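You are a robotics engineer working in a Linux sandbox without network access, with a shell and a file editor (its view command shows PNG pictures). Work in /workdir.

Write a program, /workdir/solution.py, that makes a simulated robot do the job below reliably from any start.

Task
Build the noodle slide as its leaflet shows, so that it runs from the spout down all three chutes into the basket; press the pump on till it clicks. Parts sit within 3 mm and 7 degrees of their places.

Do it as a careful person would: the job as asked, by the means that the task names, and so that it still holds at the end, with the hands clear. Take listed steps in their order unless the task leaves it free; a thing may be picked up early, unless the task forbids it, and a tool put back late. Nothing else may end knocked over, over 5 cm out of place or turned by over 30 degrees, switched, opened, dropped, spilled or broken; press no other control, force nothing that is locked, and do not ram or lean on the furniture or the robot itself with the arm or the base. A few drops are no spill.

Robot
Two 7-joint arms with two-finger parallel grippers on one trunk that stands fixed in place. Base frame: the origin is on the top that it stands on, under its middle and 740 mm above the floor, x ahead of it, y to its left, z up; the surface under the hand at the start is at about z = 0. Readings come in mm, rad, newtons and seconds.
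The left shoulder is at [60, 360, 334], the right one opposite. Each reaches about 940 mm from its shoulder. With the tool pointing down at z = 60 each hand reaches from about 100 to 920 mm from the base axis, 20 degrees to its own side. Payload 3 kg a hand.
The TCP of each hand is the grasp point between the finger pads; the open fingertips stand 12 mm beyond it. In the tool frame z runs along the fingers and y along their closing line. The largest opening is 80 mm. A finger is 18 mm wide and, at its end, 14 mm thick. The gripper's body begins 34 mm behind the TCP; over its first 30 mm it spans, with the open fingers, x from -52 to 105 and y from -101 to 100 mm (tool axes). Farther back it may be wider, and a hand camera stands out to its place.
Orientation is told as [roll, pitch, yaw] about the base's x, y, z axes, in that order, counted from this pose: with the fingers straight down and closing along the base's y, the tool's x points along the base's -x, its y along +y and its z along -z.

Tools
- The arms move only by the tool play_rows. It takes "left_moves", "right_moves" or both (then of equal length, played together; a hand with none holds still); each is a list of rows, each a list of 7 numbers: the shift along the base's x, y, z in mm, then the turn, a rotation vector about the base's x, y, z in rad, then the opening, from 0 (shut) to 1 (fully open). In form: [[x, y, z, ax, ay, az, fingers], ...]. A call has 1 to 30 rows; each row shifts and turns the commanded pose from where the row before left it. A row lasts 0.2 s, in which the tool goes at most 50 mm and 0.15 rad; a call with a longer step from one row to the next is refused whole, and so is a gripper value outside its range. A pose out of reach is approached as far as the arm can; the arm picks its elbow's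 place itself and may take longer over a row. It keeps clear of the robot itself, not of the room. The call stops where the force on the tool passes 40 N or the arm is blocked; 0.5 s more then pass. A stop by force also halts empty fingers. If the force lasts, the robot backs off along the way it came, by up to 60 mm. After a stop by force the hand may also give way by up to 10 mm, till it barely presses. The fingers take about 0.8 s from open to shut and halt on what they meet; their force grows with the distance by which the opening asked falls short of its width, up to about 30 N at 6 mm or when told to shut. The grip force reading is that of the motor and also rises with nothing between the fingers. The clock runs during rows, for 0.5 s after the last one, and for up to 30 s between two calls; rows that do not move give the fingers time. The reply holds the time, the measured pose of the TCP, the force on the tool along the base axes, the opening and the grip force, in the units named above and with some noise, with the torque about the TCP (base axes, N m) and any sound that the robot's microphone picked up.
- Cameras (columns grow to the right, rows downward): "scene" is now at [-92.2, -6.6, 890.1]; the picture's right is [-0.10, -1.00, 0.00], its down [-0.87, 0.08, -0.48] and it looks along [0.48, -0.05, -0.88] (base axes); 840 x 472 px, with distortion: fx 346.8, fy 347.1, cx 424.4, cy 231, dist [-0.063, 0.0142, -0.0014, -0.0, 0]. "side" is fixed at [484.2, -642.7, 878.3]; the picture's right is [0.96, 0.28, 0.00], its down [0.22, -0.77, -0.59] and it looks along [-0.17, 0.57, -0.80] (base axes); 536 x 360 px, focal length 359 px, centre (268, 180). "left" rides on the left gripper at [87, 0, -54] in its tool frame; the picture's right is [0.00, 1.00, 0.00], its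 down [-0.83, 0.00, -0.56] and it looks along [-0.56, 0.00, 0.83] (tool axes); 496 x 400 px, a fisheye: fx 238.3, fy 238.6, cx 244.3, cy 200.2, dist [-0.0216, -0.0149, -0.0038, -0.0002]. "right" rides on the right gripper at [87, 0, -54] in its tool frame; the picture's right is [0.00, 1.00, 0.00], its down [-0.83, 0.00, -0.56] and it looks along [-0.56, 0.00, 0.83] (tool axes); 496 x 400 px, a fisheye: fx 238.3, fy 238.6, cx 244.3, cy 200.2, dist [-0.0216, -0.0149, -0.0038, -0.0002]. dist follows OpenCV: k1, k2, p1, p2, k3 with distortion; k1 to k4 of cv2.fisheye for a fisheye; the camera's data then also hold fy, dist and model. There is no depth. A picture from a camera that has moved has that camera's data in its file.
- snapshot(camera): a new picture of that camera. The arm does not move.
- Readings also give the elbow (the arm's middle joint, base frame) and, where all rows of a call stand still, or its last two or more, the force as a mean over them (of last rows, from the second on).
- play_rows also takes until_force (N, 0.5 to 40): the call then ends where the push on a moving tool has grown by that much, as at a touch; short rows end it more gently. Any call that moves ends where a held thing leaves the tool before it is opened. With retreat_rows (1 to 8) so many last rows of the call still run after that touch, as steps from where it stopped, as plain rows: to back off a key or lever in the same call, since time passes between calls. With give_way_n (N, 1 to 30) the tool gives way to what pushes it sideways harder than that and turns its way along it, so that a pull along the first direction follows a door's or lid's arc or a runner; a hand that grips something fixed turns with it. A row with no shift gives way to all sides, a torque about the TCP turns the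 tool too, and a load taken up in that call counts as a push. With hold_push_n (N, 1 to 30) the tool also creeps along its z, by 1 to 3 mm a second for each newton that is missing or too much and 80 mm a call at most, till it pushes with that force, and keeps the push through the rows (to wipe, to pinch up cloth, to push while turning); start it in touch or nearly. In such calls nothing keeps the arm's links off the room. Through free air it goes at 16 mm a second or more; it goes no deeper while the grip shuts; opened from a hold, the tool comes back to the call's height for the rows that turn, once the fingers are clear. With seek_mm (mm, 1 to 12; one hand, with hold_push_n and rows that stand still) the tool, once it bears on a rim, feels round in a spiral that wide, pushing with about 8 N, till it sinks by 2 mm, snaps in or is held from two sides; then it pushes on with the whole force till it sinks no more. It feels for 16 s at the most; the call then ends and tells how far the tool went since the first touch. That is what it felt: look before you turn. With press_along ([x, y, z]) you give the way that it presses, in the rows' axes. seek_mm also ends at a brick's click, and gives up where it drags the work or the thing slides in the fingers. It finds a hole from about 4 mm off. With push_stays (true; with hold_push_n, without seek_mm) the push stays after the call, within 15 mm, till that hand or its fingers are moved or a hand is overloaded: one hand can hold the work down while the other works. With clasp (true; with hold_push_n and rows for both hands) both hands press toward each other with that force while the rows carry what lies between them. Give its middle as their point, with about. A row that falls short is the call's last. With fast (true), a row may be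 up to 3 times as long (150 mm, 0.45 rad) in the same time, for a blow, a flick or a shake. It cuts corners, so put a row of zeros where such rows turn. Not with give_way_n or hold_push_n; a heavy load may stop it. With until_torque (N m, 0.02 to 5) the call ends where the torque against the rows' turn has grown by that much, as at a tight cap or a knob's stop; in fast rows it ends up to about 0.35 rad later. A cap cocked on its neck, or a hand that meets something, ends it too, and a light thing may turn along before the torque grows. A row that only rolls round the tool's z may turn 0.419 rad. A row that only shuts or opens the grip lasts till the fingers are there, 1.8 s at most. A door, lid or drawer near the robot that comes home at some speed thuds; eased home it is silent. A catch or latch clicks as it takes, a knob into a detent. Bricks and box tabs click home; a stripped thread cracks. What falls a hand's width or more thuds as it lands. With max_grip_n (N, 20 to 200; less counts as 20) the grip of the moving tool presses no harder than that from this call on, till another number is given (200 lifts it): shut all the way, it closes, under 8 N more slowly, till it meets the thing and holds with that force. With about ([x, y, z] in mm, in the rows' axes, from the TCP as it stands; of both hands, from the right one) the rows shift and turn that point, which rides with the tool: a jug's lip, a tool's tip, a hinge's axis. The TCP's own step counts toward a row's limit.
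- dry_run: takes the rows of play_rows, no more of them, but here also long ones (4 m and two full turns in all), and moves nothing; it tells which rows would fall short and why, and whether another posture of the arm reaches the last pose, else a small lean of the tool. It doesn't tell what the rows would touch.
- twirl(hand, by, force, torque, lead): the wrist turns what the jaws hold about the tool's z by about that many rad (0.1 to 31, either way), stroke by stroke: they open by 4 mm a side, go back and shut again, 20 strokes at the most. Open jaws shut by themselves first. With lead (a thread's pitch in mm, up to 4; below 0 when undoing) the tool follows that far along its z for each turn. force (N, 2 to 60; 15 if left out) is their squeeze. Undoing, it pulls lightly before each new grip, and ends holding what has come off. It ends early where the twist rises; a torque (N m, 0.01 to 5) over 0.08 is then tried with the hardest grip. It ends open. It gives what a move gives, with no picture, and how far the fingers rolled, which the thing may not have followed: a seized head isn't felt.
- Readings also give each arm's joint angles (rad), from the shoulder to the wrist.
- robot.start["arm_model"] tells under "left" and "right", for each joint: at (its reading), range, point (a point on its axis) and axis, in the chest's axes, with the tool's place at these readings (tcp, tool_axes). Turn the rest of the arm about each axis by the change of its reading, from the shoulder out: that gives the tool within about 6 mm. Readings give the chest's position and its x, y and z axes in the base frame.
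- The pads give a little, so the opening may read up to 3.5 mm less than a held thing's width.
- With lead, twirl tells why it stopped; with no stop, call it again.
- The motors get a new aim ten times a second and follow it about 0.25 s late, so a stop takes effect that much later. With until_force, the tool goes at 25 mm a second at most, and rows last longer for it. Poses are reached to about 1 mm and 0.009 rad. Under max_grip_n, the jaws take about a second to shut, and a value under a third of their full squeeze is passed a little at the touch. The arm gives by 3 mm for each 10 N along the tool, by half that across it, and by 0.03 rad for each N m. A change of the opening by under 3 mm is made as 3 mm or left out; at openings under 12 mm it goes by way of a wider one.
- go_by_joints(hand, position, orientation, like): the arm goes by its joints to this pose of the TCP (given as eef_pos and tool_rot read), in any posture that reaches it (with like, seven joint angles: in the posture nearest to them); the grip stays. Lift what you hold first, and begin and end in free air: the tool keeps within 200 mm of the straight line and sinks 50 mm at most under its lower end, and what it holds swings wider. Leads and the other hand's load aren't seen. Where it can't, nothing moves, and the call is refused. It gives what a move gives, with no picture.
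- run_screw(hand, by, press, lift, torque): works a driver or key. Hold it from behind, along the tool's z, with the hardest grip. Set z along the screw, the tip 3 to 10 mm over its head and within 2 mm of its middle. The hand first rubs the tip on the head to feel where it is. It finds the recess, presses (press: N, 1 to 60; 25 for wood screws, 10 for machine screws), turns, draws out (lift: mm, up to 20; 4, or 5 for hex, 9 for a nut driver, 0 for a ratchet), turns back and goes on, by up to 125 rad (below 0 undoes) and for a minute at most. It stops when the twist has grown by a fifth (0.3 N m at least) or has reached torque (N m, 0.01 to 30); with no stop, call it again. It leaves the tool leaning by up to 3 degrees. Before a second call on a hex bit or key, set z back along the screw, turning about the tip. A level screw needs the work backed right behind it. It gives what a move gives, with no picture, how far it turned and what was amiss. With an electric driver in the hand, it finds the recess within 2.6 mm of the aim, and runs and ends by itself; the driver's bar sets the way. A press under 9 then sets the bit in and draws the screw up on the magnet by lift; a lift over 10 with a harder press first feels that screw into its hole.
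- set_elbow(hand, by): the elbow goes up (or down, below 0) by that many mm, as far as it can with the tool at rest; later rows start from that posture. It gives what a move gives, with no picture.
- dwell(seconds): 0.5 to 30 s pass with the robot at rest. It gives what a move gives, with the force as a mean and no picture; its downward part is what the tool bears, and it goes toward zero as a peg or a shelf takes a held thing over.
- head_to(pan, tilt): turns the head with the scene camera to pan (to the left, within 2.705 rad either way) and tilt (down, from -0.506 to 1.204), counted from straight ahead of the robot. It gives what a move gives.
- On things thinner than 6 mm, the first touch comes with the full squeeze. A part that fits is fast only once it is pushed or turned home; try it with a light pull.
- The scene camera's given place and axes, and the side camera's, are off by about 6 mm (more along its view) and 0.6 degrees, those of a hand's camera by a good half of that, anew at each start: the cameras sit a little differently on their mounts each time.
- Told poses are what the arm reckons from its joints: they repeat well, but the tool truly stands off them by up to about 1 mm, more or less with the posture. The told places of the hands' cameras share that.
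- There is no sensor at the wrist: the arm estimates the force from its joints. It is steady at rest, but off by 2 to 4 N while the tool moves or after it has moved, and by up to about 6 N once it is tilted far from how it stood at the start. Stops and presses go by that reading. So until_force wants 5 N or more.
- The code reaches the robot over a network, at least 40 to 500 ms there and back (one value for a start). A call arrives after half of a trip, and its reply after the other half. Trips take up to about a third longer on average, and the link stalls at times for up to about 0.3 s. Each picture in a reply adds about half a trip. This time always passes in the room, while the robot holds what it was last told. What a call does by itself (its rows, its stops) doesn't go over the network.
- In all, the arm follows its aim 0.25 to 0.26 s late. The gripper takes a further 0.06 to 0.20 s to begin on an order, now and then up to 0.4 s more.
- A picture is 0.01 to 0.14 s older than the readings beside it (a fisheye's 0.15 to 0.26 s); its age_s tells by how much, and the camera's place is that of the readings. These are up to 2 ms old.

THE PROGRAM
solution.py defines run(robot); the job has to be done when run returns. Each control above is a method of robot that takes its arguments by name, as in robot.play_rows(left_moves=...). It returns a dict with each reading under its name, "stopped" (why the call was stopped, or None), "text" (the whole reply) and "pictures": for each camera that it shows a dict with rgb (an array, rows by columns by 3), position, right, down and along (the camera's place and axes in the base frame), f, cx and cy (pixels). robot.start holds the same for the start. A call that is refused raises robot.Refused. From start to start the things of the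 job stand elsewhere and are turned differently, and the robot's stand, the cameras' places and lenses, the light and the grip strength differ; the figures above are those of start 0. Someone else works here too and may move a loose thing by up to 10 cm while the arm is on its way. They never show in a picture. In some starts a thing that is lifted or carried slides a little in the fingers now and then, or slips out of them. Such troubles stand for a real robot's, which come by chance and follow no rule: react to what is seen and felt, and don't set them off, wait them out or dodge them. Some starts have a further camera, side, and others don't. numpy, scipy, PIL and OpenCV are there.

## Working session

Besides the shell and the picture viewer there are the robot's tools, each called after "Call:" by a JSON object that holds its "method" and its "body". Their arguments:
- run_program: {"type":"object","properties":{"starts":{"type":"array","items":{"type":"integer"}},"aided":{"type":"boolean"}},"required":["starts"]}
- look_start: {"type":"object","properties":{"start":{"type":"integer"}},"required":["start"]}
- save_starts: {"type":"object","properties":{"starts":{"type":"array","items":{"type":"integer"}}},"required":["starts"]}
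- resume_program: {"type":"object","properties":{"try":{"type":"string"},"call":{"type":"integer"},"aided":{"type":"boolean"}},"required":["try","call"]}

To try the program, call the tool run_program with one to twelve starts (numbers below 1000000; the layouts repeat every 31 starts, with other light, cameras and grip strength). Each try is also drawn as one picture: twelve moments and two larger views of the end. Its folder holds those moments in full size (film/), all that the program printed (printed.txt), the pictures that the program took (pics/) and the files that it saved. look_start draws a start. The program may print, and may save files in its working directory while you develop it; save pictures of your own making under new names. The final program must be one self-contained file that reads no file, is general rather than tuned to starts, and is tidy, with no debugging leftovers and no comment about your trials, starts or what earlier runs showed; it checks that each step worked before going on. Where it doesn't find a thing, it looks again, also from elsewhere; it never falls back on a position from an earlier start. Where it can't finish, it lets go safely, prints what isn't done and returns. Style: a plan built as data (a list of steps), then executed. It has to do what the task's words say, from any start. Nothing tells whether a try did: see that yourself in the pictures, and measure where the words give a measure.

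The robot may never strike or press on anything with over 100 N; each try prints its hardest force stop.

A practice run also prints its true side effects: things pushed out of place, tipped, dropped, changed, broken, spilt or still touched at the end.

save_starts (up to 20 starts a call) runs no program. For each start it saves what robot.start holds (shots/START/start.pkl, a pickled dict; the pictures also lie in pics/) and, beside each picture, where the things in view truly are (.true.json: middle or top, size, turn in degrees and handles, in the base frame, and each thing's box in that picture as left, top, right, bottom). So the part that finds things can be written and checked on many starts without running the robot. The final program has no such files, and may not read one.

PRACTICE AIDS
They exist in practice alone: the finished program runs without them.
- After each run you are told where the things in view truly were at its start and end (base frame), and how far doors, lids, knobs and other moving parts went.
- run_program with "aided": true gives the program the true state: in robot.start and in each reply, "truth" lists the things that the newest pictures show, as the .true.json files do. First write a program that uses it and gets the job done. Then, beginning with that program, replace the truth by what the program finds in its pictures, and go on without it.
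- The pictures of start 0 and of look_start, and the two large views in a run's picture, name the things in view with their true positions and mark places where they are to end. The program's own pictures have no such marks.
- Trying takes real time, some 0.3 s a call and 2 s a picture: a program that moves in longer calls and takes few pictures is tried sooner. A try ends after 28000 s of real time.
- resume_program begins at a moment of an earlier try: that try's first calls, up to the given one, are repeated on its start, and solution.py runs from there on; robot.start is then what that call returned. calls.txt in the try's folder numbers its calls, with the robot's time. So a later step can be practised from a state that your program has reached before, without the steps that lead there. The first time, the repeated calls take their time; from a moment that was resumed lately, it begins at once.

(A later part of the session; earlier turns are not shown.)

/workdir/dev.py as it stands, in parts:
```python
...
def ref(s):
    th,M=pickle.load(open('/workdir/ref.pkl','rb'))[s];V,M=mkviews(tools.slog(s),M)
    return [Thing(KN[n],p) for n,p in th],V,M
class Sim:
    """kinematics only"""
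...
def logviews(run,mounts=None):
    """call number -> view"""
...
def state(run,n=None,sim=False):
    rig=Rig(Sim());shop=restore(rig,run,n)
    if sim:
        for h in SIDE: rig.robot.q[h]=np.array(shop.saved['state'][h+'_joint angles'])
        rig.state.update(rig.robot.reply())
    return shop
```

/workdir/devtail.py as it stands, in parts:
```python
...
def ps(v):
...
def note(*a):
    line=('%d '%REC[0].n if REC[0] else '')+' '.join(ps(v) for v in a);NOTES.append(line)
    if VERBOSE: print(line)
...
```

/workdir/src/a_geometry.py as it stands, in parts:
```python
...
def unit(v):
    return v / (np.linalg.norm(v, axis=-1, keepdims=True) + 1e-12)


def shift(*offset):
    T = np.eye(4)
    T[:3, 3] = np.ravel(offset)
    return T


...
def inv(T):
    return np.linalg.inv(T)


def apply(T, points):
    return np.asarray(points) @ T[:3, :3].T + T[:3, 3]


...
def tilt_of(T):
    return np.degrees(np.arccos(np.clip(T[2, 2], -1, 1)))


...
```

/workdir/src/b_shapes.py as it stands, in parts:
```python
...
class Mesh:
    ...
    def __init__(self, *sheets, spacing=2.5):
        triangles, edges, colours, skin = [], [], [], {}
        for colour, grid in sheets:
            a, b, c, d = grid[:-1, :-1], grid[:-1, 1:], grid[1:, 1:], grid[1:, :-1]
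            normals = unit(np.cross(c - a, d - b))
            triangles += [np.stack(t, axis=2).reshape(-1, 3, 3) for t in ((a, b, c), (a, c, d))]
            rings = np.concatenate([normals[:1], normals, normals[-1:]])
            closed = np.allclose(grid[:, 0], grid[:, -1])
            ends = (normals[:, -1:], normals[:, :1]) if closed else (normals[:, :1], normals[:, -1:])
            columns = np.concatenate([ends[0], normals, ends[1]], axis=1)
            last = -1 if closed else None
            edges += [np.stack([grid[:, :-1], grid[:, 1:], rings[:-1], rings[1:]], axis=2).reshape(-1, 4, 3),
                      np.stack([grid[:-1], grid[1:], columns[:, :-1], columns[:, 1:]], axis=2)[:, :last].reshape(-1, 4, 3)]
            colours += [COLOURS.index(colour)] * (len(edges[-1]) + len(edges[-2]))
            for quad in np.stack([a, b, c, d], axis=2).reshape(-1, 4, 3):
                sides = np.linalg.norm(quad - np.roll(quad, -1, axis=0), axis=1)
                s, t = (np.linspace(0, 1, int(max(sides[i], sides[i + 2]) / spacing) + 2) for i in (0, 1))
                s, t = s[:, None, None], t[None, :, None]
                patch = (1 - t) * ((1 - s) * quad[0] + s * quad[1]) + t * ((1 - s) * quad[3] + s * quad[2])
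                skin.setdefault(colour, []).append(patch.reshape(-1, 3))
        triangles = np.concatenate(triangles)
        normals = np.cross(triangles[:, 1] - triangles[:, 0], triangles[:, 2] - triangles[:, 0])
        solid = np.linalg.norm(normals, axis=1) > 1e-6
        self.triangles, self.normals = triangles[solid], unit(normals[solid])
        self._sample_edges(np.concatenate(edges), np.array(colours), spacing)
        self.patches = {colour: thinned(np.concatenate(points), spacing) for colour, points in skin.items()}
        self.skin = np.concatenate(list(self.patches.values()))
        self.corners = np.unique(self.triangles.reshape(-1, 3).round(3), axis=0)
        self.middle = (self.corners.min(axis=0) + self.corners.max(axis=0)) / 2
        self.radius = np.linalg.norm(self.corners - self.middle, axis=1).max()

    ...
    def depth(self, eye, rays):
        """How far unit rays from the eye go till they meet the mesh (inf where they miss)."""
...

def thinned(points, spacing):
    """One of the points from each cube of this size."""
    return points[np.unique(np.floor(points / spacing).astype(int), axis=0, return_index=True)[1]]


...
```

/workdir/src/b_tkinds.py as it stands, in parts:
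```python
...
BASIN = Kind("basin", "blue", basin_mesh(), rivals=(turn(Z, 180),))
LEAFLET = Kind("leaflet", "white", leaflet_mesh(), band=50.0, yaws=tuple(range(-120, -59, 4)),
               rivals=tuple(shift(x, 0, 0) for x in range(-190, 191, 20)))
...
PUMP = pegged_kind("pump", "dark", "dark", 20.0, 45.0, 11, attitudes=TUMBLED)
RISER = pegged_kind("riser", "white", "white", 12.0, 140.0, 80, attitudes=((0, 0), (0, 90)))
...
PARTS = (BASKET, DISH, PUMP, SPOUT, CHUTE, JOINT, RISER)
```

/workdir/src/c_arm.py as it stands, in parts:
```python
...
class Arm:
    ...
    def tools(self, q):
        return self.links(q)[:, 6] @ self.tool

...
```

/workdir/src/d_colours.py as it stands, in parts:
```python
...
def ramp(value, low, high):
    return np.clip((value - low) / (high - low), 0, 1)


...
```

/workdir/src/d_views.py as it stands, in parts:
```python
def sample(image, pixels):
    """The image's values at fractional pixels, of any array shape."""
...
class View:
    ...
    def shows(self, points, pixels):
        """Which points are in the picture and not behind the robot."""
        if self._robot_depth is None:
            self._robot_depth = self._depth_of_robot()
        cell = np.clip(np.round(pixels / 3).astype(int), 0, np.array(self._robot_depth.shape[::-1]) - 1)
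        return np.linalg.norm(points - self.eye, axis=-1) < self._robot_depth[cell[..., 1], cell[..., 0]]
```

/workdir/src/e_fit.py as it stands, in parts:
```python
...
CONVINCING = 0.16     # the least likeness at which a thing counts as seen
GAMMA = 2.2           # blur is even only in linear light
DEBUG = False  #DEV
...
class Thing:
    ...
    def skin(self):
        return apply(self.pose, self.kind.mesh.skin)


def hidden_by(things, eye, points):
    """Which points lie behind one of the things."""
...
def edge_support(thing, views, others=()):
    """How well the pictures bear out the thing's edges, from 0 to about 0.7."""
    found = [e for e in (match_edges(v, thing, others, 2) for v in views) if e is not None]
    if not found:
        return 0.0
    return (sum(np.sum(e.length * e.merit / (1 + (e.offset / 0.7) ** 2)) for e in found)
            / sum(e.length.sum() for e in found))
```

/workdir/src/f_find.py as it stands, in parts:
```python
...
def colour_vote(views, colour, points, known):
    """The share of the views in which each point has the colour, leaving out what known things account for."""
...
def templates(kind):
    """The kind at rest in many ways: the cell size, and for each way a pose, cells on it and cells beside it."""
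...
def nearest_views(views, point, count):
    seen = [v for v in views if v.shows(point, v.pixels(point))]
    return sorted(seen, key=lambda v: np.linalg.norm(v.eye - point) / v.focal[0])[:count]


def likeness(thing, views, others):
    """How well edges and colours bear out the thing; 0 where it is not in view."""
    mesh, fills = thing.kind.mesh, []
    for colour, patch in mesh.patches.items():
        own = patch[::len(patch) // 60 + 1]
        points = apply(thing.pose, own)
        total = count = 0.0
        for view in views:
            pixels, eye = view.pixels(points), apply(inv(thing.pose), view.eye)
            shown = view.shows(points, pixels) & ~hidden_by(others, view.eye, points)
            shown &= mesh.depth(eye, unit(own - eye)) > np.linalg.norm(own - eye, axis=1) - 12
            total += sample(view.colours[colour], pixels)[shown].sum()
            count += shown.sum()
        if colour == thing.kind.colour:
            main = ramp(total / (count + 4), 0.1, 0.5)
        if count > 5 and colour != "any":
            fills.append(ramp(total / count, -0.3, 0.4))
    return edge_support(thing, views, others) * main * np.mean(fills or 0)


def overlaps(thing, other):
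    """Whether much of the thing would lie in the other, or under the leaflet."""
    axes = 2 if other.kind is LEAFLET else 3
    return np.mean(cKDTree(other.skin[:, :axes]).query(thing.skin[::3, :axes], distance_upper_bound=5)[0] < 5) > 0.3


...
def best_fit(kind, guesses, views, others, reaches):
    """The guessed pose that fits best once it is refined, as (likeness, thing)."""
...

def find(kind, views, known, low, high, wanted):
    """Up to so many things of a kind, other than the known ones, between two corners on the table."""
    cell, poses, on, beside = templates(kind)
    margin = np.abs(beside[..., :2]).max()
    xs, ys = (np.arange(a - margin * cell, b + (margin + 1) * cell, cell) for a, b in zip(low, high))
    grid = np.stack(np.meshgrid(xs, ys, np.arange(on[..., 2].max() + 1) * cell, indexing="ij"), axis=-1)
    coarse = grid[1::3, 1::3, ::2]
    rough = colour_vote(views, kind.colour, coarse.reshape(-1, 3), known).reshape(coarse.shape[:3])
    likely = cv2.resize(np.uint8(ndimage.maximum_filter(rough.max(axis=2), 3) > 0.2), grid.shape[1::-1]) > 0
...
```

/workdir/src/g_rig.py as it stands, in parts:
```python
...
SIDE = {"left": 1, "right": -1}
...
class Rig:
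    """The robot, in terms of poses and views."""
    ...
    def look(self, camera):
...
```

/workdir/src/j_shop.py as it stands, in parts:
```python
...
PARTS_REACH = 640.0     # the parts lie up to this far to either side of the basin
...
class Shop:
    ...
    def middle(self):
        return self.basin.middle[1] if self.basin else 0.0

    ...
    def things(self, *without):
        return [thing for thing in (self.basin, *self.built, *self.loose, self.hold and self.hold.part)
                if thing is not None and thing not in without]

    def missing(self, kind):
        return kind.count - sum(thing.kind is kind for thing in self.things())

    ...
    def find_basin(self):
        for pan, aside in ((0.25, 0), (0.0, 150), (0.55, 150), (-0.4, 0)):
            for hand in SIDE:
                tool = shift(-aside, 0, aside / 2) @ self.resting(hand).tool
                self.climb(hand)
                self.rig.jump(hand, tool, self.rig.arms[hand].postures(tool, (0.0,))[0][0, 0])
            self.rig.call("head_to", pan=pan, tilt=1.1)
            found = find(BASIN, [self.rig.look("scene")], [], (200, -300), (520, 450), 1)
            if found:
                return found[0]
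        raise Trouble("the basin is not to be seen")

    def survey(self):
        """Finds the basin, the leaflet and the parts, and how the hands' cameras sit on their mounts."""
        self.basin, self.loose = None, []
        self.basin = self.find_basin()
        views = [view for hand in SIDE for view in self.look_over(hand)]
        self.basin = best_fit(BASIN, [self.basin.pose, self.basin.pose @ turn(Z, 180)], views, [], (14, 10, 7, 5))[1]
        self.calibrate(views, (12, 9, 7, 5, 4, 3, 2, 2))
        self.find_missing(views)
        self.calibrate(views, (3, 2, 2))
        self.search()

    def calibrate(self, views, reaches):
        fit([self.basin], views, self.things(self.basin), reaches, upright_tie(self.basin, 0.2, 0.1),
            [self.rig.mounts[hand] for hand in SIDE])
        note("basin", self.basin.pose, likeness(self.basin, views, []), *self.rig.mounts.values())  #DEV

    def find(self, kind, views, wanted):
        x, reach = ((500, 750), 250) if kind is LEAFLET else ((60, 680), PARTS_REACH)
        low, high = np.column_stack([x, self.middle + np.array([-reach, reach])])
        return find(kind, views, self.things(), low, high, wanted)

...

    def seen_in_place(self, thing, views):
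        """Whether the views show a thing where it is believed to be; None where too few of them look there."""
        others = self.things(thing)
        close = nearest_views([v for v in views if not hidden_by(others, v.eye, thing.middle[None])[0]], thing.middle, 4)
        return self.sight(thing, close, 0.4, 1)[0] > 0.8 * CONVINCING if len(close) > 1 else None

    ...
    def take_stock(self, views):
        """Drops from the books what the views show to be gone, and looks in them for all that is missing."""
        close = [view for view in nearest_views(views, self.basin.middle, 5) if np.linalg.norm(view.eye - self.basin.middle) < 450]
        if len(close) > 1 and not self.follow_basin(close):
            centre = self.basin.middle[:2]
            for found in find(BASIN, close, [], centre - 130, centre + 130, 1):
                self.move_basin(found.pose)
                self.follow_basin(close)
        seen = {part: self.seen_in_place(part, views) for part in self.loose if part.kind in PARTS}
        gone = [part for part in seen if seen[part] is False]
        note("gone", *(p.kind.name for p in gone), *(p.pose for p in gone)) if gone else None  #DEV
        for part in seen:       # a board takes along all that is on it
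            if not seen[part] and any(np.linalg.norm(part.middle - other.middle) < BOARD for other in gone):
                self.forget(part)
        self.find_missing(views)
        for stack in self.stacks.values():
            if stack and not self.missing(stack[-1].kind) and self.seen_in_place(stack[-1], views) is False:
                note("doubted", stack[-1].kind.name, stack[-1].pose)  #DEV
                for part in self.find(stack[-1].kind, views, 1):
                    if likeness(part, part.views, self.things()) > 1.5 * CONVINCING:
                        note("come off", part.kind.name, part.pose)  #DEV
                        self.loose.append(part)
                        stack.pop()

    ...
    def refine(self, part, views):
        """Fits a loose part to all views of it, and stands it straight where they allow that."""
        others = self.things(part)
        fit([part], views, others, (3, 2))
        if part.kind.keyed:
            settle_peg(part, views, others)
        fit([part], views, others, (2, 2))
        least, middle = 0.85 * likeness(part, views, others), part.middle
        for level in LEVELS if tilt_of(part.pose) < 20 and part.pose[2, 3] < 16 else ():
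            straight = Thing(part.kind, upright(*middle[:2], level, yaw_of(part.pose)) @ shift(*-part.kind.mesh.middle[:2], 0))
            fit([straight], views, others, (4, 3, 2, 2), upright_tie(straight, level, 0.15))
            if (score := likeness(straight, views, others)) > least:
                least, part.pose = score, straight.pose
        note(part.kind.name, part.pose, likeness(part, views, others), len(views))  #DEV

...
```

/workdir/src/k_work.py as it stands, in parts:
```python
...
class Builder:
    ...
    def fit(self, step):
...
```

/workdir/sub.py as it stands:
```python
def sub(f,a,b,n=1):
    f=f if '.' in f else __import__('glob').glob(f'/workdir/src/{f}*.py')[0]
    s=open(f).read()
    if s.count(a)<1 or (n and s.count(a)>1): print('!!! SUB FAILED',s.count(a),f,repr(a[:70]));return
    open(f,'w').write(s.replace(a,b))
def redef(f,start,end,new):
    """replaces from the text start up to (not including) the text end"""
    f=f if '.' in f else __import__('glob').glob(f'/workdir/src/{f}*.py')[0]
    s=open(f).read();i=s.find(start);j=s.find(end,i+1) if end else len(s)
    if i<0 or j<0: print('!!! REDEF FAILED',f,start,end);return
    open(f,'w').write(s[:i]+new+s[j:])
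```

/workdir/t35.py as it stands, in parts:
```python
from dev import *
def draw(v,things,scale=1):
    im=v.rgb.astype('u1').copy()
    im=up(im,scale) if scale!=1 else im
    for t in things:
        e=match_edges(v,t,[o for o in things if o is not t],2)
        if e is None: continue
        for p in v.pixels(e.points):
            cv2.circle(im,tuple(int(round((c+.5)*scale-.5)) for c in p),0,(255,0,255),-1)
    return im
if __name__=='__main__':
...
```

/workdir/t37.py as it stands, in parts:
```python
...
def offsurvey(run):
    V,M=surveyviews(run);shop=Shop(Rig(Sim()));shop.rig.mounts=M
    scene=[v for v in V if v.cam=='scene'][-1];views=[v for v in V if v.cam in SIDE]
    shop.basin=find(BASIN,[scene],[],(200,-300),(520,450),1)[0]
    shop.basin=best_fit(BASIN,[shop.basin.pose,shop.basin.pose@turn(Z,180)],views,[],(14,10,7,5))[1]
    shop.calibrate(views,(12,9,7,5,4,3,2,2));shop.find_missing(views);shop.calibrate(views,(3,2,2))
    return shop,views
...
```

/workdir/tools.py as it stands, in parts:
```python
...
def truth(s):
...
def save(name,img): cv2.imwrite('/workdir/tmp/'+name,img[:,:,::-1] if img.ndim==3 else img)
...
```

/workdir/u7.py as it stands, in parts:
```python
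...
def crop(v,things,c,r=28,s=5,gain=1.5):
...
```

```bash
cd /workdir && cp -r src src_old2 && cat > /tmp/ed1.py <<'EOF'
from sub import *
# --- patches per sheet
sub('b_shapes','triangles, edges, colours, skin = [], [], [], {}','triangles, edges, colours, self.patches = [], [], [], []')
sub('b_shapes','''            for quad in np.stack([a, b, c, d], axis=2).reshape(-1, 4, 3):
                sides = np.linalg.norm(quad - np.roll(quad, -1, axis=0), axis=1)
                s, t = (np.linspace(0, 1, int(max(sides[i], sides[i + 2]) / spacing) + 2) for i in (0, 1))
                s, t = s[:, None, None], t[None, :, None]
                patch = (1 - t) * ((1 - s) * quad[0] + s * quad[1]) + t * ((1 - s) * quad[3] + s * quad[2])
                skin.setdefault(colour, []).append(patch.reshape(-1, 3))
''','''            quads = np.stack([a, b, c, d], axis=2).reshape(-1, 4, 3)
            self.patches.append((colour, thinned(np.concatenate([quad_samples(q, spacing) for q in quads]), spacing)))
''')
sub('b_shapes','''        self.patches = {colour: thinned(np.concatenate(points), spacing) for colour, points in skin.items()}
        self.skin = np.concatenate(list(self.patches.values()))
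''','''        self.skin = np.concatenate([points for _, points in self.patches])
''')
sub('b_shapes','''def thinned(points, spacing):''','''def quad_samples(quad, spacing):
    sides = np.linalg.norm(quad - np.roll(quad, -1, axis=0), axis=1)
    s, t = (np.linspace(0, 1, int(max(sides[i], sides[i + 2]) / spacing) + 2) for i in (0, 1))
    s, t = s[:, None, None], t[None, :, None]
    return ((1 - t) * ((1 - s) * quad[0] + s * quad[1]) + t * ((1 - s) * quad[3] + s * quad[2])).reshape(-1, 3)


def thinned(points, spacing):''')
redef('f_find','def likeness(','def overlaps(','''def colour_share(thing, colour, patch, views, others):
    """How much of the colour the views have on a patch of the thing, and on how many samples they show the patch."""
    own = patch[::len(patch) // 60 + 1]
    points, total, count = apply(thing.pose, own), 0.0, 0
    for view in views:
        pixels, eye = view.pixels(points), apply(inv(thing.pose), view.eye)
        shown = view.shows(points, pixels) & ~hidden_by(others, view.eye, points)
        shown &= thing.kind.mesh.depth(eye, unit(own - eye)) > np.linalg.norm(own - eye, axis=1) - 12
        total += sample(view.colours[colour], pixels)[shown].sum()
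        count += shown.sum()
    return total, count


def likeness(thing, views, others):
    """How well edges and colours bear out the thing; 0 where it is not in view."""
    shares = [colour_share(thing, colour, patch, views, others) for colour, patch in thing.kind.mesh.patches if colour != "any"]
    body = ramp(shares[0][0] / (shares[0][1] + 4), 0.1, 0.5)
    fills = [ramp(total / count, -0.3, 0.4) for total, count in shares if count > 5]
    return edge_support(thing, views, others) * body * np.mean(fills or 0)


''')
EOF
python /tmp/ed1.py; grep -n "patches" *.py src/* | grep -v solution | head; export OMP_NUM_THREADS=1 OPENBLAS_NUM_THREADS=1; (python t37.py "[('020_start32',32),('020_start58',58),('020_start35',35),('020_start42',42),(0,0),(3,3),(6,6),(9,9)]" > tmp/o1.txt &  python t37.py "[('020_start44',44),('020_start67',67),(14,14),(18,18),(21,21),(23,23),(24,24),(30,30)]" > tmp/o2.txt; wait); cat tmp/o1.txt tmp/o2.txt
```

```text
src/b_shapes.py:15:        triangles, edges, colours, self.patches = [], [], [], []
src/b_shapes.py:29:            self.patches.append((colour, thinned(np.concatenate([quad_samples(q, spacing) for q in quads]), spacing)))
src/b_shapes.py:35:        self.skin = np.concatenate([points for _, points in self.patches])
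src/f_find.py:74:    shares = [colour_share(thing, colour, patch, views, others) for colour, patch in thing.kind.mesh.patches if colour != "any"]
020_start32 le[off 19]0.65 ba[off 6]0.30/t15 di0.46 pu0.27/t100 sp0.39 ch0.43 ch0.42 ch0.42 jo0.39 jo0.39/t60 jo0.37/t91 jo0.35 jo0.38 jo0.36 missing ['riser'] 42s
020_start58 le[off 19]0.69 ba0.29 di0.34 pu0.32/t90 sp0.40 ch0.47 ch0.42 ch0.40 jo0.38 jo0.37/t60 jo0.35 jo0.35 jo0.34 jo0.37 missing ['riser'] 37s
020_start35 le[off 19]0.60 ba0.28 di0.43 pu0.45/t91 sp[off 7]0.40/t21 ch0.40 ch0.38 ch0.38 jo0.41 jo0.41 jo0.40 jo0.39 jo0.38/t24 jo0.33/t90 ri0.36 missing [] 25s
020_start42 le[off 20]0.63 ba0.36 di0.45 pu0.45/t89 sp0.32 ch0.39 ch0.37 ch0.34 jo0.42 jo0.42 jo0.41 jo0.43 jo0.40 jo0.40 ri0.34 missing [] 26s
0 le0.50 ba0.29 di0.41 pu0.39/t90 sp0.35 ch[off 7]0.42/t82 ch0.41 ch0.39 jo0.37 jo0.37 jo0.35 jo0.34 jo0.30 jo0.25/t90 ri0.33 missing [] 25s
3 le[off 19]0.52 ba0.30 di0.47 pu[off 6]0.38/t90 sp[off 7]0.41/t91 ch0.44 ch0.41 ch0.41 jo0.42 jo0.41 jo0.39 jo0.39 jo0.36/t90 jo0.33/t90 ri0.34 missing [] 28s
6 le0.63 ba0.36 di[off 10]0.47/t69 pu0.39/t90 sp[off 8]0.44/t25 ch0.47 ch0.45 ch0.45 jo0.45 jo0.44 jo0.43/t68 jo0.39/t91 jo0.38/t90 jo0.36/t90 ri0.28 missing [] 29s
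9 le[off 19]0.60 ba0.31/t14 di0.51 pu0.42/t90 sp0.41 ch0.49 ch0.42 ch0.42 jo0.45 jo0.45 jo0.44/t57 jo0.43 jo0.37/t89 jo0.35/t90 ri0.39 missing [] 25s
020_start44 le[off 18]0.62 ba0.30 di0.41 pu0.42/t90 sp0.42 ch0.47 ch0.42 ch0.41 jo0.37 jo0.35/t91 jo0.35 jo0.31/t90 jo0.30/t90 jo0.37 ri0.29 missing [] 34s
020_start67 le[off 19]0.60 ba0.35 di0.44 pu0.46/t90 sp0.41 ch0.46 ch0.44 ch0.42 jo0.46 jo0.44 jo0.43 jo0.43 jo0.41 jo0.34 ri0.38 missing [] 34s
14 le[off 17]0.59 ba0.28 di0.42 pu0.47/t90 sp0.30 ch0.41 ch[off 9]0.33/t23 ch0.31 jo0.39 jo0.37 jo0.37 jo0.36 jo0.36 jo0.30/t56 ri0.36 missing [] 26s
18 le[off 20]0.66 ba0.29 di0.38 pu[off 7]0.39/t91 sp0.39 ch0.45 ch0.44 ch0.42 jo0.39 jo0.39 jo0.36 jo0.35 jo0.29/t90 jo0.33/t90 ri0.33 missing [] 25s
21 le[off 18]0.71 ba0.33 di[off 7]0.50/t72 pu[off 7]0.46/t90 sp0.38 ch[off 8]0.48/t82 ch0.46 ch0.43 jo0.46 jo0.45 jo0.45 jo0.40 jo0.40/t90 jo0.37/t90 ri0.42 missing [] 26s
23 le[off 19]0.67 ba0.32 di0.51 pu0.28/t111 sp0.43 ch0.48 ch0.43 ch[off 11]0.39/t73 jo0.45 jo0.44 jo0.44 jo0.40/t90 jo0.37/t90 jo0.37/t90 ri0.39 missing [] 27s
24 le[off 19]0.61 ba0.32 di0.55 pu0.43/t91 sp0.35 ch0.45 ch0.43 ch0.42 jo0.43 jo0.37/t56 jo0.36/t90 jo0.31/t90 jo0.29/t90 jo0.33/t90 ri0.36 missing [] 28s
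30 le[off 19]0.50 ba0.25 di0.18 pu[off 6]0.35/t90 sp0.32 ch0.34 ch0.33 ch0.29 jo0.35 jo0.34 jo0.33 jo0.32 jo0.30/t90 jo0.31 ri0.27 missing [] 27s
```

```bash
cd /workdir && cat > /tmp/ed2.py <<'EOF'
from sub import *
redef('f_find','def find(kind, views',None,'''def colour_volume(views, colour, known, grid):
    """The colour's vote on a grid of points, worked out only where a coarse look finds some."""
    coarse = grid[1::3, 1::3, ::2]
    rough = colour_vote(views, colour, coarse.reshape(-1, 3), known).reshape(coarse.shape[:3])
    likely = cv2.resize(np.uint8(ndimage.maximum_filter(rough.max(axis=2), 3) > 0.2), grid.shape[1::-1]) > 0
    vote = np.zeros(grid.shape[:3], np.float32)
    vote[likely] = colour_vote(views, colour, grid[likely].reshape(-1, 3), known).reshape(-1, grid.shape[2])
    for thing in known:
        cells = np.round((thing.skin - grid[0, 0, 0]) / (grid[1, 1, 1] - grid[0, 0, 0])).astype(int)
        vote[tuple(cells[((cells >= 0) & (cells < vote.shape)).all(axis=1)].T)] = -1
        if thing.kind is LEAFLET:
            vote[cKDTree(thing.skin[:, :2]).query(grid[:, :, 0, :2], distance_upper_bound=15)[0] < 15] = -1
    vote[ndimage.minimum_filter(vote, 3) < 0] = 0
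    return vote


def proposals(kind, views, known, low, high, lift):
    """Places between two corners, up to lift above the table, and how well each template fits the colours there."""
    cell, _, on, beside = templates(kind)
    margin, height, lifts = np.abs(beside[..., :2]).max(), on[..., 2].max() + 1, int(lift / cell) + 1
    xs, ys = (np.arange(a - margin * cell, b + (margin + 1) * cell, cell) for a, b in zip(low, high))
    grid = np.stack(np.meshgrid(xs, ys, np.arange(height + lifts - 1) * cell, indexing="ij"), axis=-1)
    vote = colour_volume(views, kind.colour, known, grid)
    strongest = np.lib.stride_tricks.sliding_window_view(vote, height, axis=2).max(axis=3)
    spots = np.argwhere(strongest[margin:-margin, margin:-margin, ::2] > (0.4 if kind in PARTS else -1))
    spots = spots * [1, 1, 2] + [margin, margin, 0]
    strides = np.array(vote.strides) // vote.itemsize
    index, flat = (spots @ strides)[:, None], vote.ravel()
    scores = [flat[index + a].mean(axis=1) - flat[index + b].mean(axis=1) for a, b in zip(on @ strides, beside @ strides)]
    return grid[tuple(spots.T)], np.array(scores)


def best_rival(thing, views, others, reaches):
    """The thing or one of its look-alike poses, whichever fits best, as (likeness, thing)."""
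    steepest = max(tilt_of(pose) for pose in templates(thing.kind)[1]) + 15
    rivals = [pose for pose in thing.pose @ np.reshape(thing.kind.rivals, (-1, 4, 4)) if tilt_of(pose) < steepest]
    return best_fit(thing.kind, [thing.pose, *rivals], views, others, reaches)


def find(kind, views, known, low, high, wanted, lift=0.0):
    """Up to so many things of a kind, other than the known ones, as (likeness, thing), best first."""
    cell, poses = templates(kind)[:2]
    places, scores = proposals(kind, views, known, low, high, lift)
    found = []
    for _ in range(wanted + 7):
        if scores.max(initial=0) < 0.12 or sum(score > CERTAIN for score, _ in found) == wanted:
            break
        near = np.linalg.norm(places - places[scores.max(axis=0).argmax()], axis=1) < 12 + kind.mesh.radius / 5
        local = np.where(near, scores, 0)
        guesses = [shift(places[local[k].argmax()]) @ poses[k] for k in np.argsort(-local.max(axis=1))[:14]]
        scores[:, near] = 0
        close = nearest_views(views, apply(guesses[0], kind.mesh.middle), 7)
        others = known + [thing for _, thing in found]
        _, thing = best_fit(kind, guesses, close, others, (1.4 * cell, cell, 3))
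        score, thing = best_rival(thing, close, others, (cell, 4, 3, 2, 2))
        DEBUG and print('   ',kind.name,round(local.max(),2),round(score,2),thing.middle.round(),len(close))  #DEV
        if score > CONVINCING and len(close) >= min(2, len(views)) and not any(overlaps(thing, other) for other in others):
            thing.views = close
            found.append((score, thing))
            scores[:, cKDTree(thing.skin[:, :2]).query(places[:, :2])[0] < 8] = 0
    return sorted(found, key=lambda entry: -entry[0])[:wanted]
''')
sub('e_fit','''GAMMA = 2.2 ''','''CERTAIN = 0.24        # and the least at which it needs no second look
GAMMA = 2.2 ''')
sub('j_shop','''            found = find(BASIN, [self.rig.look("scene")], [], (200, -300), (520, 450), 1)
            if found:
                return found[0]
''','''            for _, basin in find(BASIN, [self.rig.look("scene")], [], (200, -300), (520, 450), 1):
                return basin
''')
sub('j_shop','for found in find(BASIN, close,','for _, found in find(BASIN, close,')
sub('t37.py','(520,450),1)[0]','(520,450),1)[0][1]')
sub('t37.py','shop.find_missing(views)','shop.find_missing(views,CERTAIN)')
sub('j_shop','''        self.find_missing(views)
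        self.calibrate(views, (3, 2, 2))''','''        self.find_missing(views, CERTAIN)
        self.calibrate(views, (3, 2, 2))''')
redef('j_shop','    def find(self, kind','    def seen_in_place','''    def find(self, kind, views, wanted, lift):
        """Looks all over the table or, with a lift, up to that height over the basin."""
        x, reach = ((500, 750), 250) if kind is LEAFLET else ((60, 680), PARTS_REACH)
        low, high = np.column_stack([x, self.middle + np.array([-reach, reach])])
        if lift:
            low, high = self.basin.middle[:2] - 190, self.basin.middle[:2] + 190
        return find(kind, views, self.things(), low, high, wanted, lift)

    def find_missing(self, views, least, lift=0.0):
        """Enters the missing things that the views show with this likeness. Fainter ones are leads."""
        for kind in filter(self.missing, PARTS if lift else (LEAFLET, *PARTS)):
            for score, thing in self.find(kind, views, self.missing(kind), lift):
                if score < least or len(thing.views) < (3 if score < CERTAIN else 2):
                    note("faint", kind.name, thing.pose, score)  #DEV
                    self.leads.append(thing.middle)
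                    continue
                self.loose.append(thing)
                if kind in PARTS:
                    self.refine(thing, thing.views)

''')
sub('j_shop','''        others = self.things(part)
        fit([part], views, others, (3, 2))
''','''        others = self.things(part)
        part.pose = best_rival(part, views, others, (4, 3, 2))[1].pose
''')
EOF
python /tmp/ed2.py; cat > v1.py <<'EOF'
from t37 import *
from u7 import *
EOF
cat u7.py u5.py; export OMP_NUM_THREADS=1 OPENBLAS_NUM_THREADS=1; (python t37.py "[('020_start32',32),(23,23)]" > tmp/o1.txt &  python t37.py "[('020_start58',58),(30,30)]" > tmp/o2.txt; wait); cat tmp/o1.txt tmp/o2.txt
```

```text
from t35 import *
def crop(v,things,c,r=28,s=5,gain=1.5):
    p=v.pixels(c).round().astype(int);pad=lambda a:np.pad(a,((r,r),(r,r),(0,0)))
    im=up(np.clip(pad(v.rgb)[p[1]:p[1]+2*r,p[0]:p[0]+2*r]*gain,0,255).astype('u1'),s)
    for t in things:
        e=match_edges(v,t,[o for o in things if o is not t],2)
        if e is None: continue
        for q in v.pixels(e.points): cv2.circle(im,tuple(int(round((a+.5)*s-.5)) for a in q-p+r),1,(255,0,255),-1)
    return im
if __name__=='__main__':
  ims=[]
  for run,n in (('020_start35',97),('020_start58',167),('020_start67',98)):
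    shop=state(run,{97:91,167:164,98:93}[n]);V=logviews(run,shop.rig.mounts);p=[t for t in shop.loose if t.kind is PUMP][0]
    ims+=[crop(v,[p],p.middle) for v in p.views[:5]]+[crop(V[n],[p],p.middle,70,2)]
  save('a.png',grid(ims,6))
import dev
from dev import *
for run in sys.argv[1:]:
    shop=state(run);V=logviews(run,shop.rig.mounts);V=[v for k,v in V.items() if k<=49 and v.cam!='scene']
    shop.loose=[t for t in shop.loose if t.kind is not RISER];dev.DEBUG=True;print(run)
    print([ps(t.pose) for t in shop.find(RISER,V,1)])
020_start32 le[off 19]0.65 ba[off 6]0.30/t15 di0.47 sp0.39 ch0.43 ch0.42 ch0.42 jo0.39 jo0.39/t60 jo0.37/t91 jo0.34 missing ['pump', 'joint', 'riser'] 40s
23 le[off 19]0.67 ba0.32 di0.51 pu0.28/t111 sp0.43 ch0.49 ch0.43 ch[off 11]0.39/t73 jo0.45 jo0.44 jo0.44 jo0.40/t90 jo0.37/t90 jo0.37/t90 ri0.39 missing [] 24s
020_start58 le[off 19]0.69 ba0.29 di0.34 pu0.32/t90 sp0.40 ch0.47 ch0.42 ch0.40 jo0.39 jo0.37/t60 jo0.35 jo0.35 jo0.34 missing ['joint', 'riser'] 38s
30 le[off 19]0.50 ba0.26 pu[off 6]0.34/t90 sp0.32 ch0.34 ch0.33 ch0.29 jo0.34 jo0.34 jo0.33 jo0.32 jo0.30/t90 jo0.31 ri0.27 missing ['dish'] 24s
```

```bash
cd /workdir && export OMP_NUM_THREADS=1 OPENBLAS_NUM_THREADS=1; cat > v1.py <<'EOF'
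import dev
from t37 import *
run=eval(sys.argv[1]);dev.DEBUG=False
shop,views=offsurvey(run)
print([n for n in dev.NOTES if 'faint' in n]);print(len(views),[(v.cam,v.eye.round()) for v in views])
dev.DEBUG=True
print([ps(t.pose) for s,t in shop.find(RISER,views,1,0)])
from t35 import draw
save(sys.argv[2],grid([draw(v,shop.things()) for v in views if v.cam=='right'],3))
EOF
(python v1.py "'020_start32'" a.png > tmp/o1.txt & python v1.py "'020_start58'" b.png > tmp/o2.txt; wait); cat tmp/o1.txt tmp/o2.txt
```

```text
['faint pump (398.9 -242.3 36.0 y-138.8 t107.0) 0.23', 'faint joint (264.1 -100.0 7.7 y106.3 t10.3) 0.23', 'faint joint (240.0 -195.9 7.7 y119.9 t9.2) 0.22', 'faint riser (464.3 -305.2 8.6 y-4.1 t0.3) 0.21']
21 [('left', array([338., 241., 280.])), ('left', array([344.,  85., 369.])), ('left', array([279., -36., 279.])), ('left', array([321., 270., 310.])), ('left', array([271., 395., 322.])), ('left', array([302., 396., 402.])), ('left', array([475., 483., 317.])), ('right', array([343., -70., 275.])), ('right', array([341.,  82., 365.])), ('right', array([274., 207., 275.])), ('right', array([ 255., -118.,  306.])), ('right', array([ 270., -227.,  318.])), ('right', array([ 299., -228.,  398.])), ('right', array([ 481., -304.,  312.])), ('left', array([372., -66., 317.])), ('left', array([201., 100., 316.])), ('left', array([368., 271., 317.])), ('left', array([539., 104., 317.])), ('right', array([215.,  -6., 312.])), ('right', array([ 391., -173.,  313.])), ('right', array([ 195., -197.,  357.]))]
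    riser 0.25 0.14 [  58. -281.   78.] 7
    riser 0.25 0.13 [ 49. 291.  11.] 7
    riser 0.24 0.21 [ 465. -305.   86.] 7
    riser 0.21 0.15 [  93. -303.    8.] 4
    riser 0.21 0.08 [ 113. -297.   27.] 7
    riser 0.19 0.13 [127. 388.  72.] 4
    riser 0.19 0.12 [128. 313.  25.] 5
    riser 0.18 0.16 [119. 293.  30.] 7
['(464.3 -305.2 8.6 y-4.1 t0.3)']
['faint joint (346.8 -132.6 5.7 y-58.1 t7.5) 0.24', 'faint riser (465.1 -304.2 8.7 y-5.0 t0.2) 0.19']
21 [('left', array([315., 267., 278.])), ('left', array([316., 117., 368.])), ('left', array([248.,  -6., 278.])), ('left', array([315., 299., 310.])), ('left', array([272., 427., 322.])), ('left', array([302., 427., 400.])), ('left', array([477., 504., 316.])), ('right', array([309., -46., 280.])), ('right', array([309., 115., 371.])), ('right', array([246., 241., 279.])), ('right', array([258., -84., 311.])), ('right', array([ 265., -195.,  323.])), ('right', array([ 296., -196.,  405.])), ('right', array([ 482., -285.,  317.])), ('left', array([366., -63., 317.])), ('left', array([202., 109., 315.])), ('left', array([374., 272., 316.])), ('left', array([538., 100., 315.])), ('right', array([221.,  -0., 317.])), ('right', array([ 397., -176.,  316.])), ('right', array([ 190., -190.,  363.]))]
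    riser 0.28 0.13 [ 61. 285.  21.] 7
    riser 0.28 0.19 [ 465. -304.   86.] 7
    riser 0.22 0.13 [  64. -272.   83.] 6
    riser 0.19 0.07 [ 86. 294.  21.] 7
    riser 0.19 0.1 [ 123. -343.   79.] 7
    riser 0.19 0.0 [  95. -280.   16.] 0
    riser 0.18 0.08 [132. 387.  70.] 5
    riser 0.18 0.06 [ 41. 434.  89.] 3
['(465.0 -304.2 8.7 y-4.9 t0.2)']
```

View /workdir/tmp/a.png

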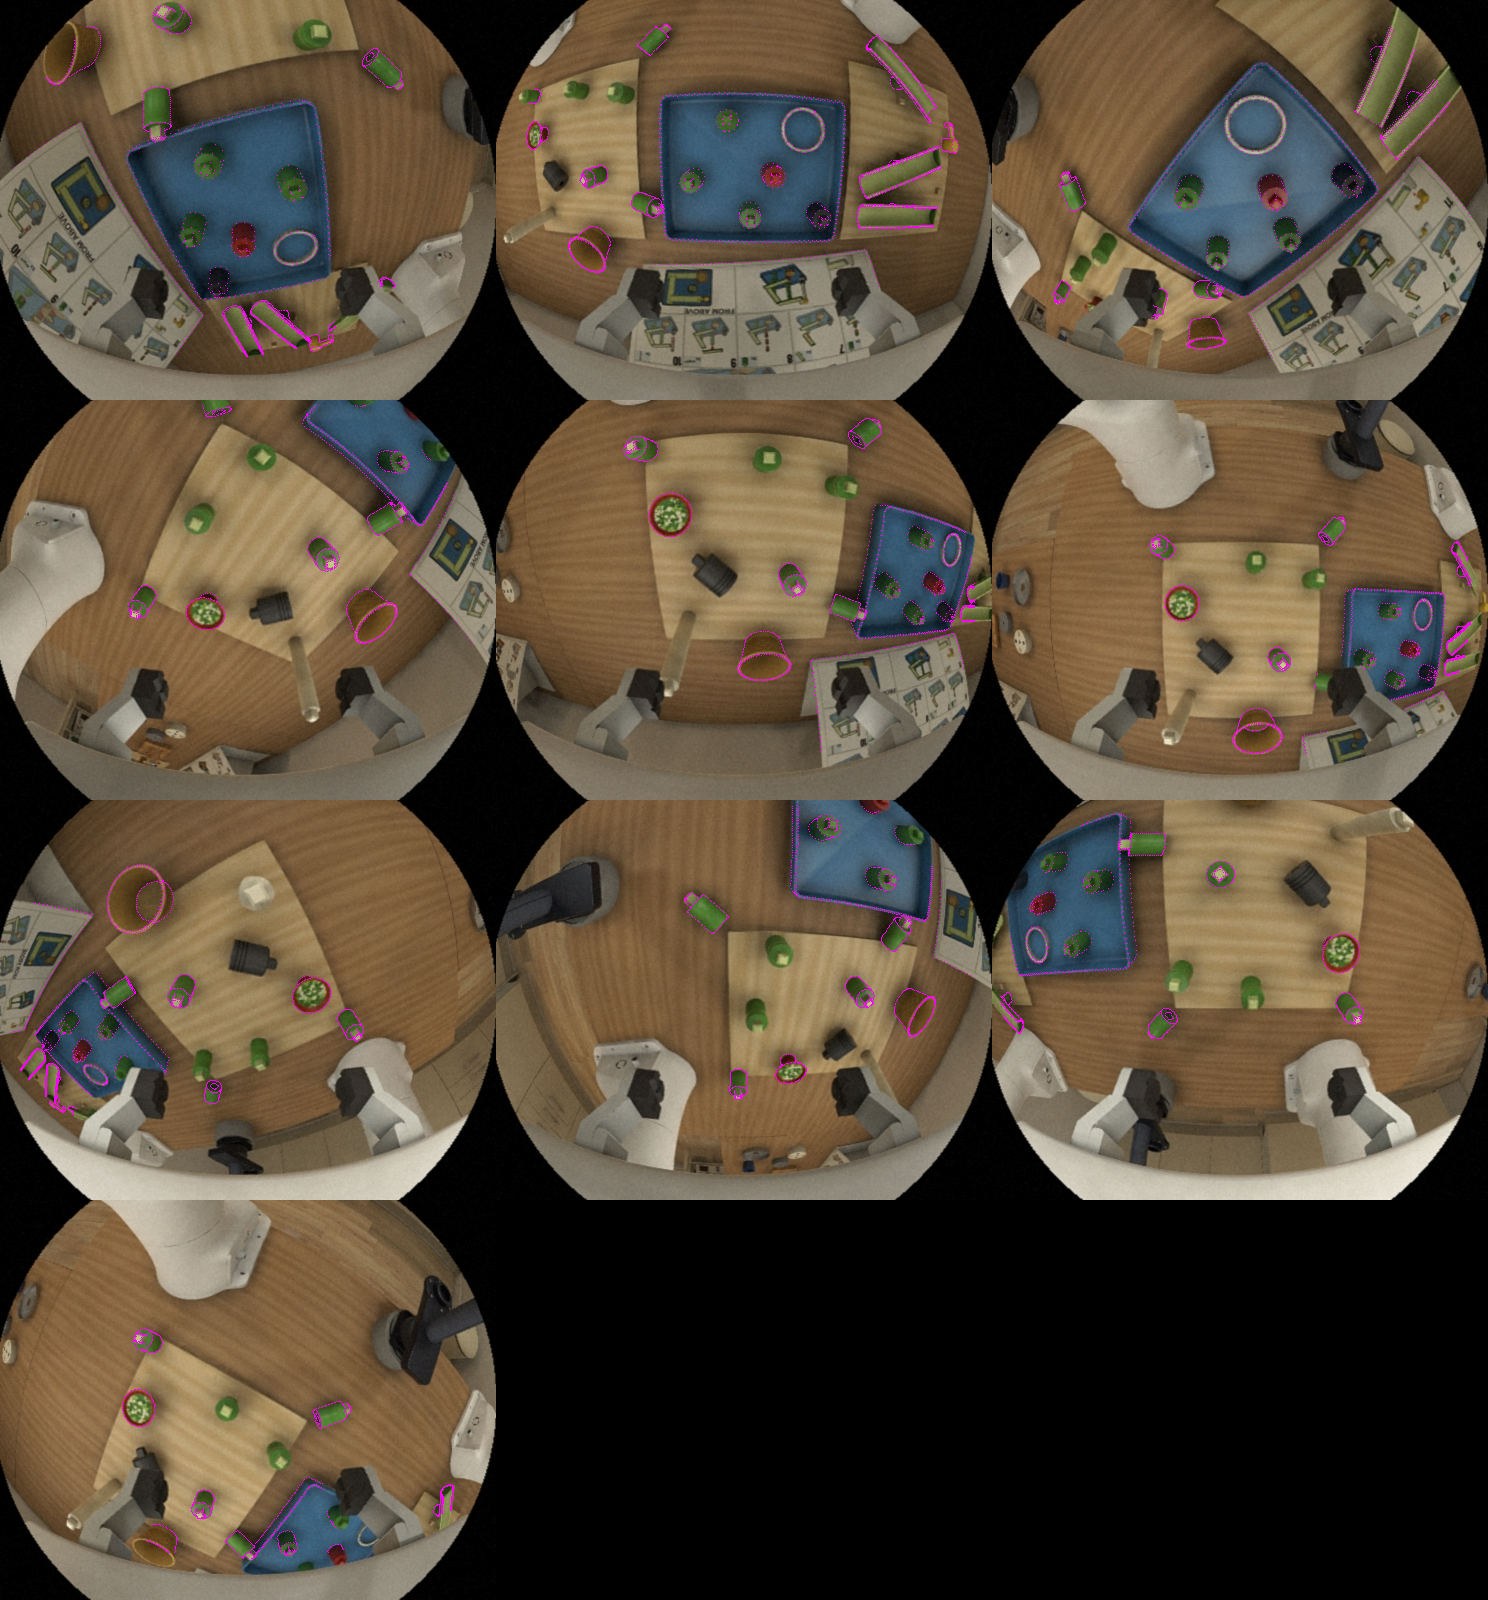

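```bash
cd /workdir && export OMP_NUM_THREADS=1 OPENBLAS_NUM_THREADS=1; cat > v2.py <<'EOF'
# cache of calibrated survey views
import dev
from t37 import *
RUNS=[('020_start32',32),('020_start58',58),('020_start35',35),('020_start42',42),('020_start44',44),('020_start67',67),(0,0),(3,3),(6,6),(9,9),(14,14),(18,18),(21,21),(23,23),(24,24),(30,30)]
def calib(run):
    if isinstance(run,int):
        th,V,M=ref(run);shop=Shop(Rig(Sim()));shop.basin=[t for t in th if t.kind is BASIN][0];shop.loose=[t for t in th if t.kind is LEAFLET]
    else:
        shop=state(run,sim=True);V=list(logviews(run,shop.rig.mounts).values());shop.loose=[t for t in shop.loose if t.kind is LEAFLET]
    return shop,[v for v in V if v.cam in SIDE][:14]
if __name__=='__main__':
    from u7 import crop
    ims=[]
    for run,s in [RUNS[0],RUNS[1],RUNS[13],RUNS[2]]:
        shop,views=calib(run);(sc,p),=shop.find(PUMP,views,1,0);a=ps(p.pose);shop.refine(p,p.views);print(run,sc,a,ps(p.pose),likeness(p,p.views,[]),[t for t in tools.truth(s%31) if 'pump' in t['name']][0])
        ims+=[crop(v,[p],p.middle,30,4) for v in p.views[:6]]
    save('a.png',grid(ims,6))
EOF
python v2.py
```

```text
020_start32 0.4290589207219011 (402.5 -241.7 29.3 y-132.8 t90.3) (402.5 -241.7 29.3 y-133.6 t90.3) 0.42809808136614097 {'name': 'water pump', 'centre': [382.0, -263.0, 28.0], 'size': [40.0, 40.0, 59.0], 'yaw': -155.0, 'tilt': 90, 'foot_top_z': [8.0, 48.0]}
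020_start58 0.2811728369097119 (560.0 -286.6 21.2 y-166.9 t90.0) (559.9 -286.6 21.2 y-170.0 t89.9) 0.27504604188781473 {'name': 'water pump', 'centre': [531.0, -294.0, 20.0], 'size': [40.0, 40.0, 59.0], 'yaw': -78.0, 'tilt': 90, 'foot_top_z': [-4.0, 43.0], 'box': [1, 130, 24, 166]}
23 0.4582928644419574 (288.2 -228.8 28.3 y-59.4 t91.1) (288.2 -228.9 28.3 y-59.4 t91.1) 0.4589491857148249 {'name': 'water pump', 'centre': [302.0, -255.0, 28.0], 'size': [40.0, 40.0, 59.0], 'yaw': -59.0, 'tilt': 90, 'foot_top_z': [8.0, 48.0]}
020_start35 0.45427048692794864 (310.1 -99.3 29.5 y167.4 t91.0) (310.1 -99.3 29.5 y167.6 t90.9) 0.4536170830782815 {'name': 'water pump', 'centre': [281.0, -92.0, 28.0], 'size': [40.0, 40.0, 59.0], 'yaw': 158.0, 'tilt': 90, 'foot_top_z': [8.0, 48.0]}
```

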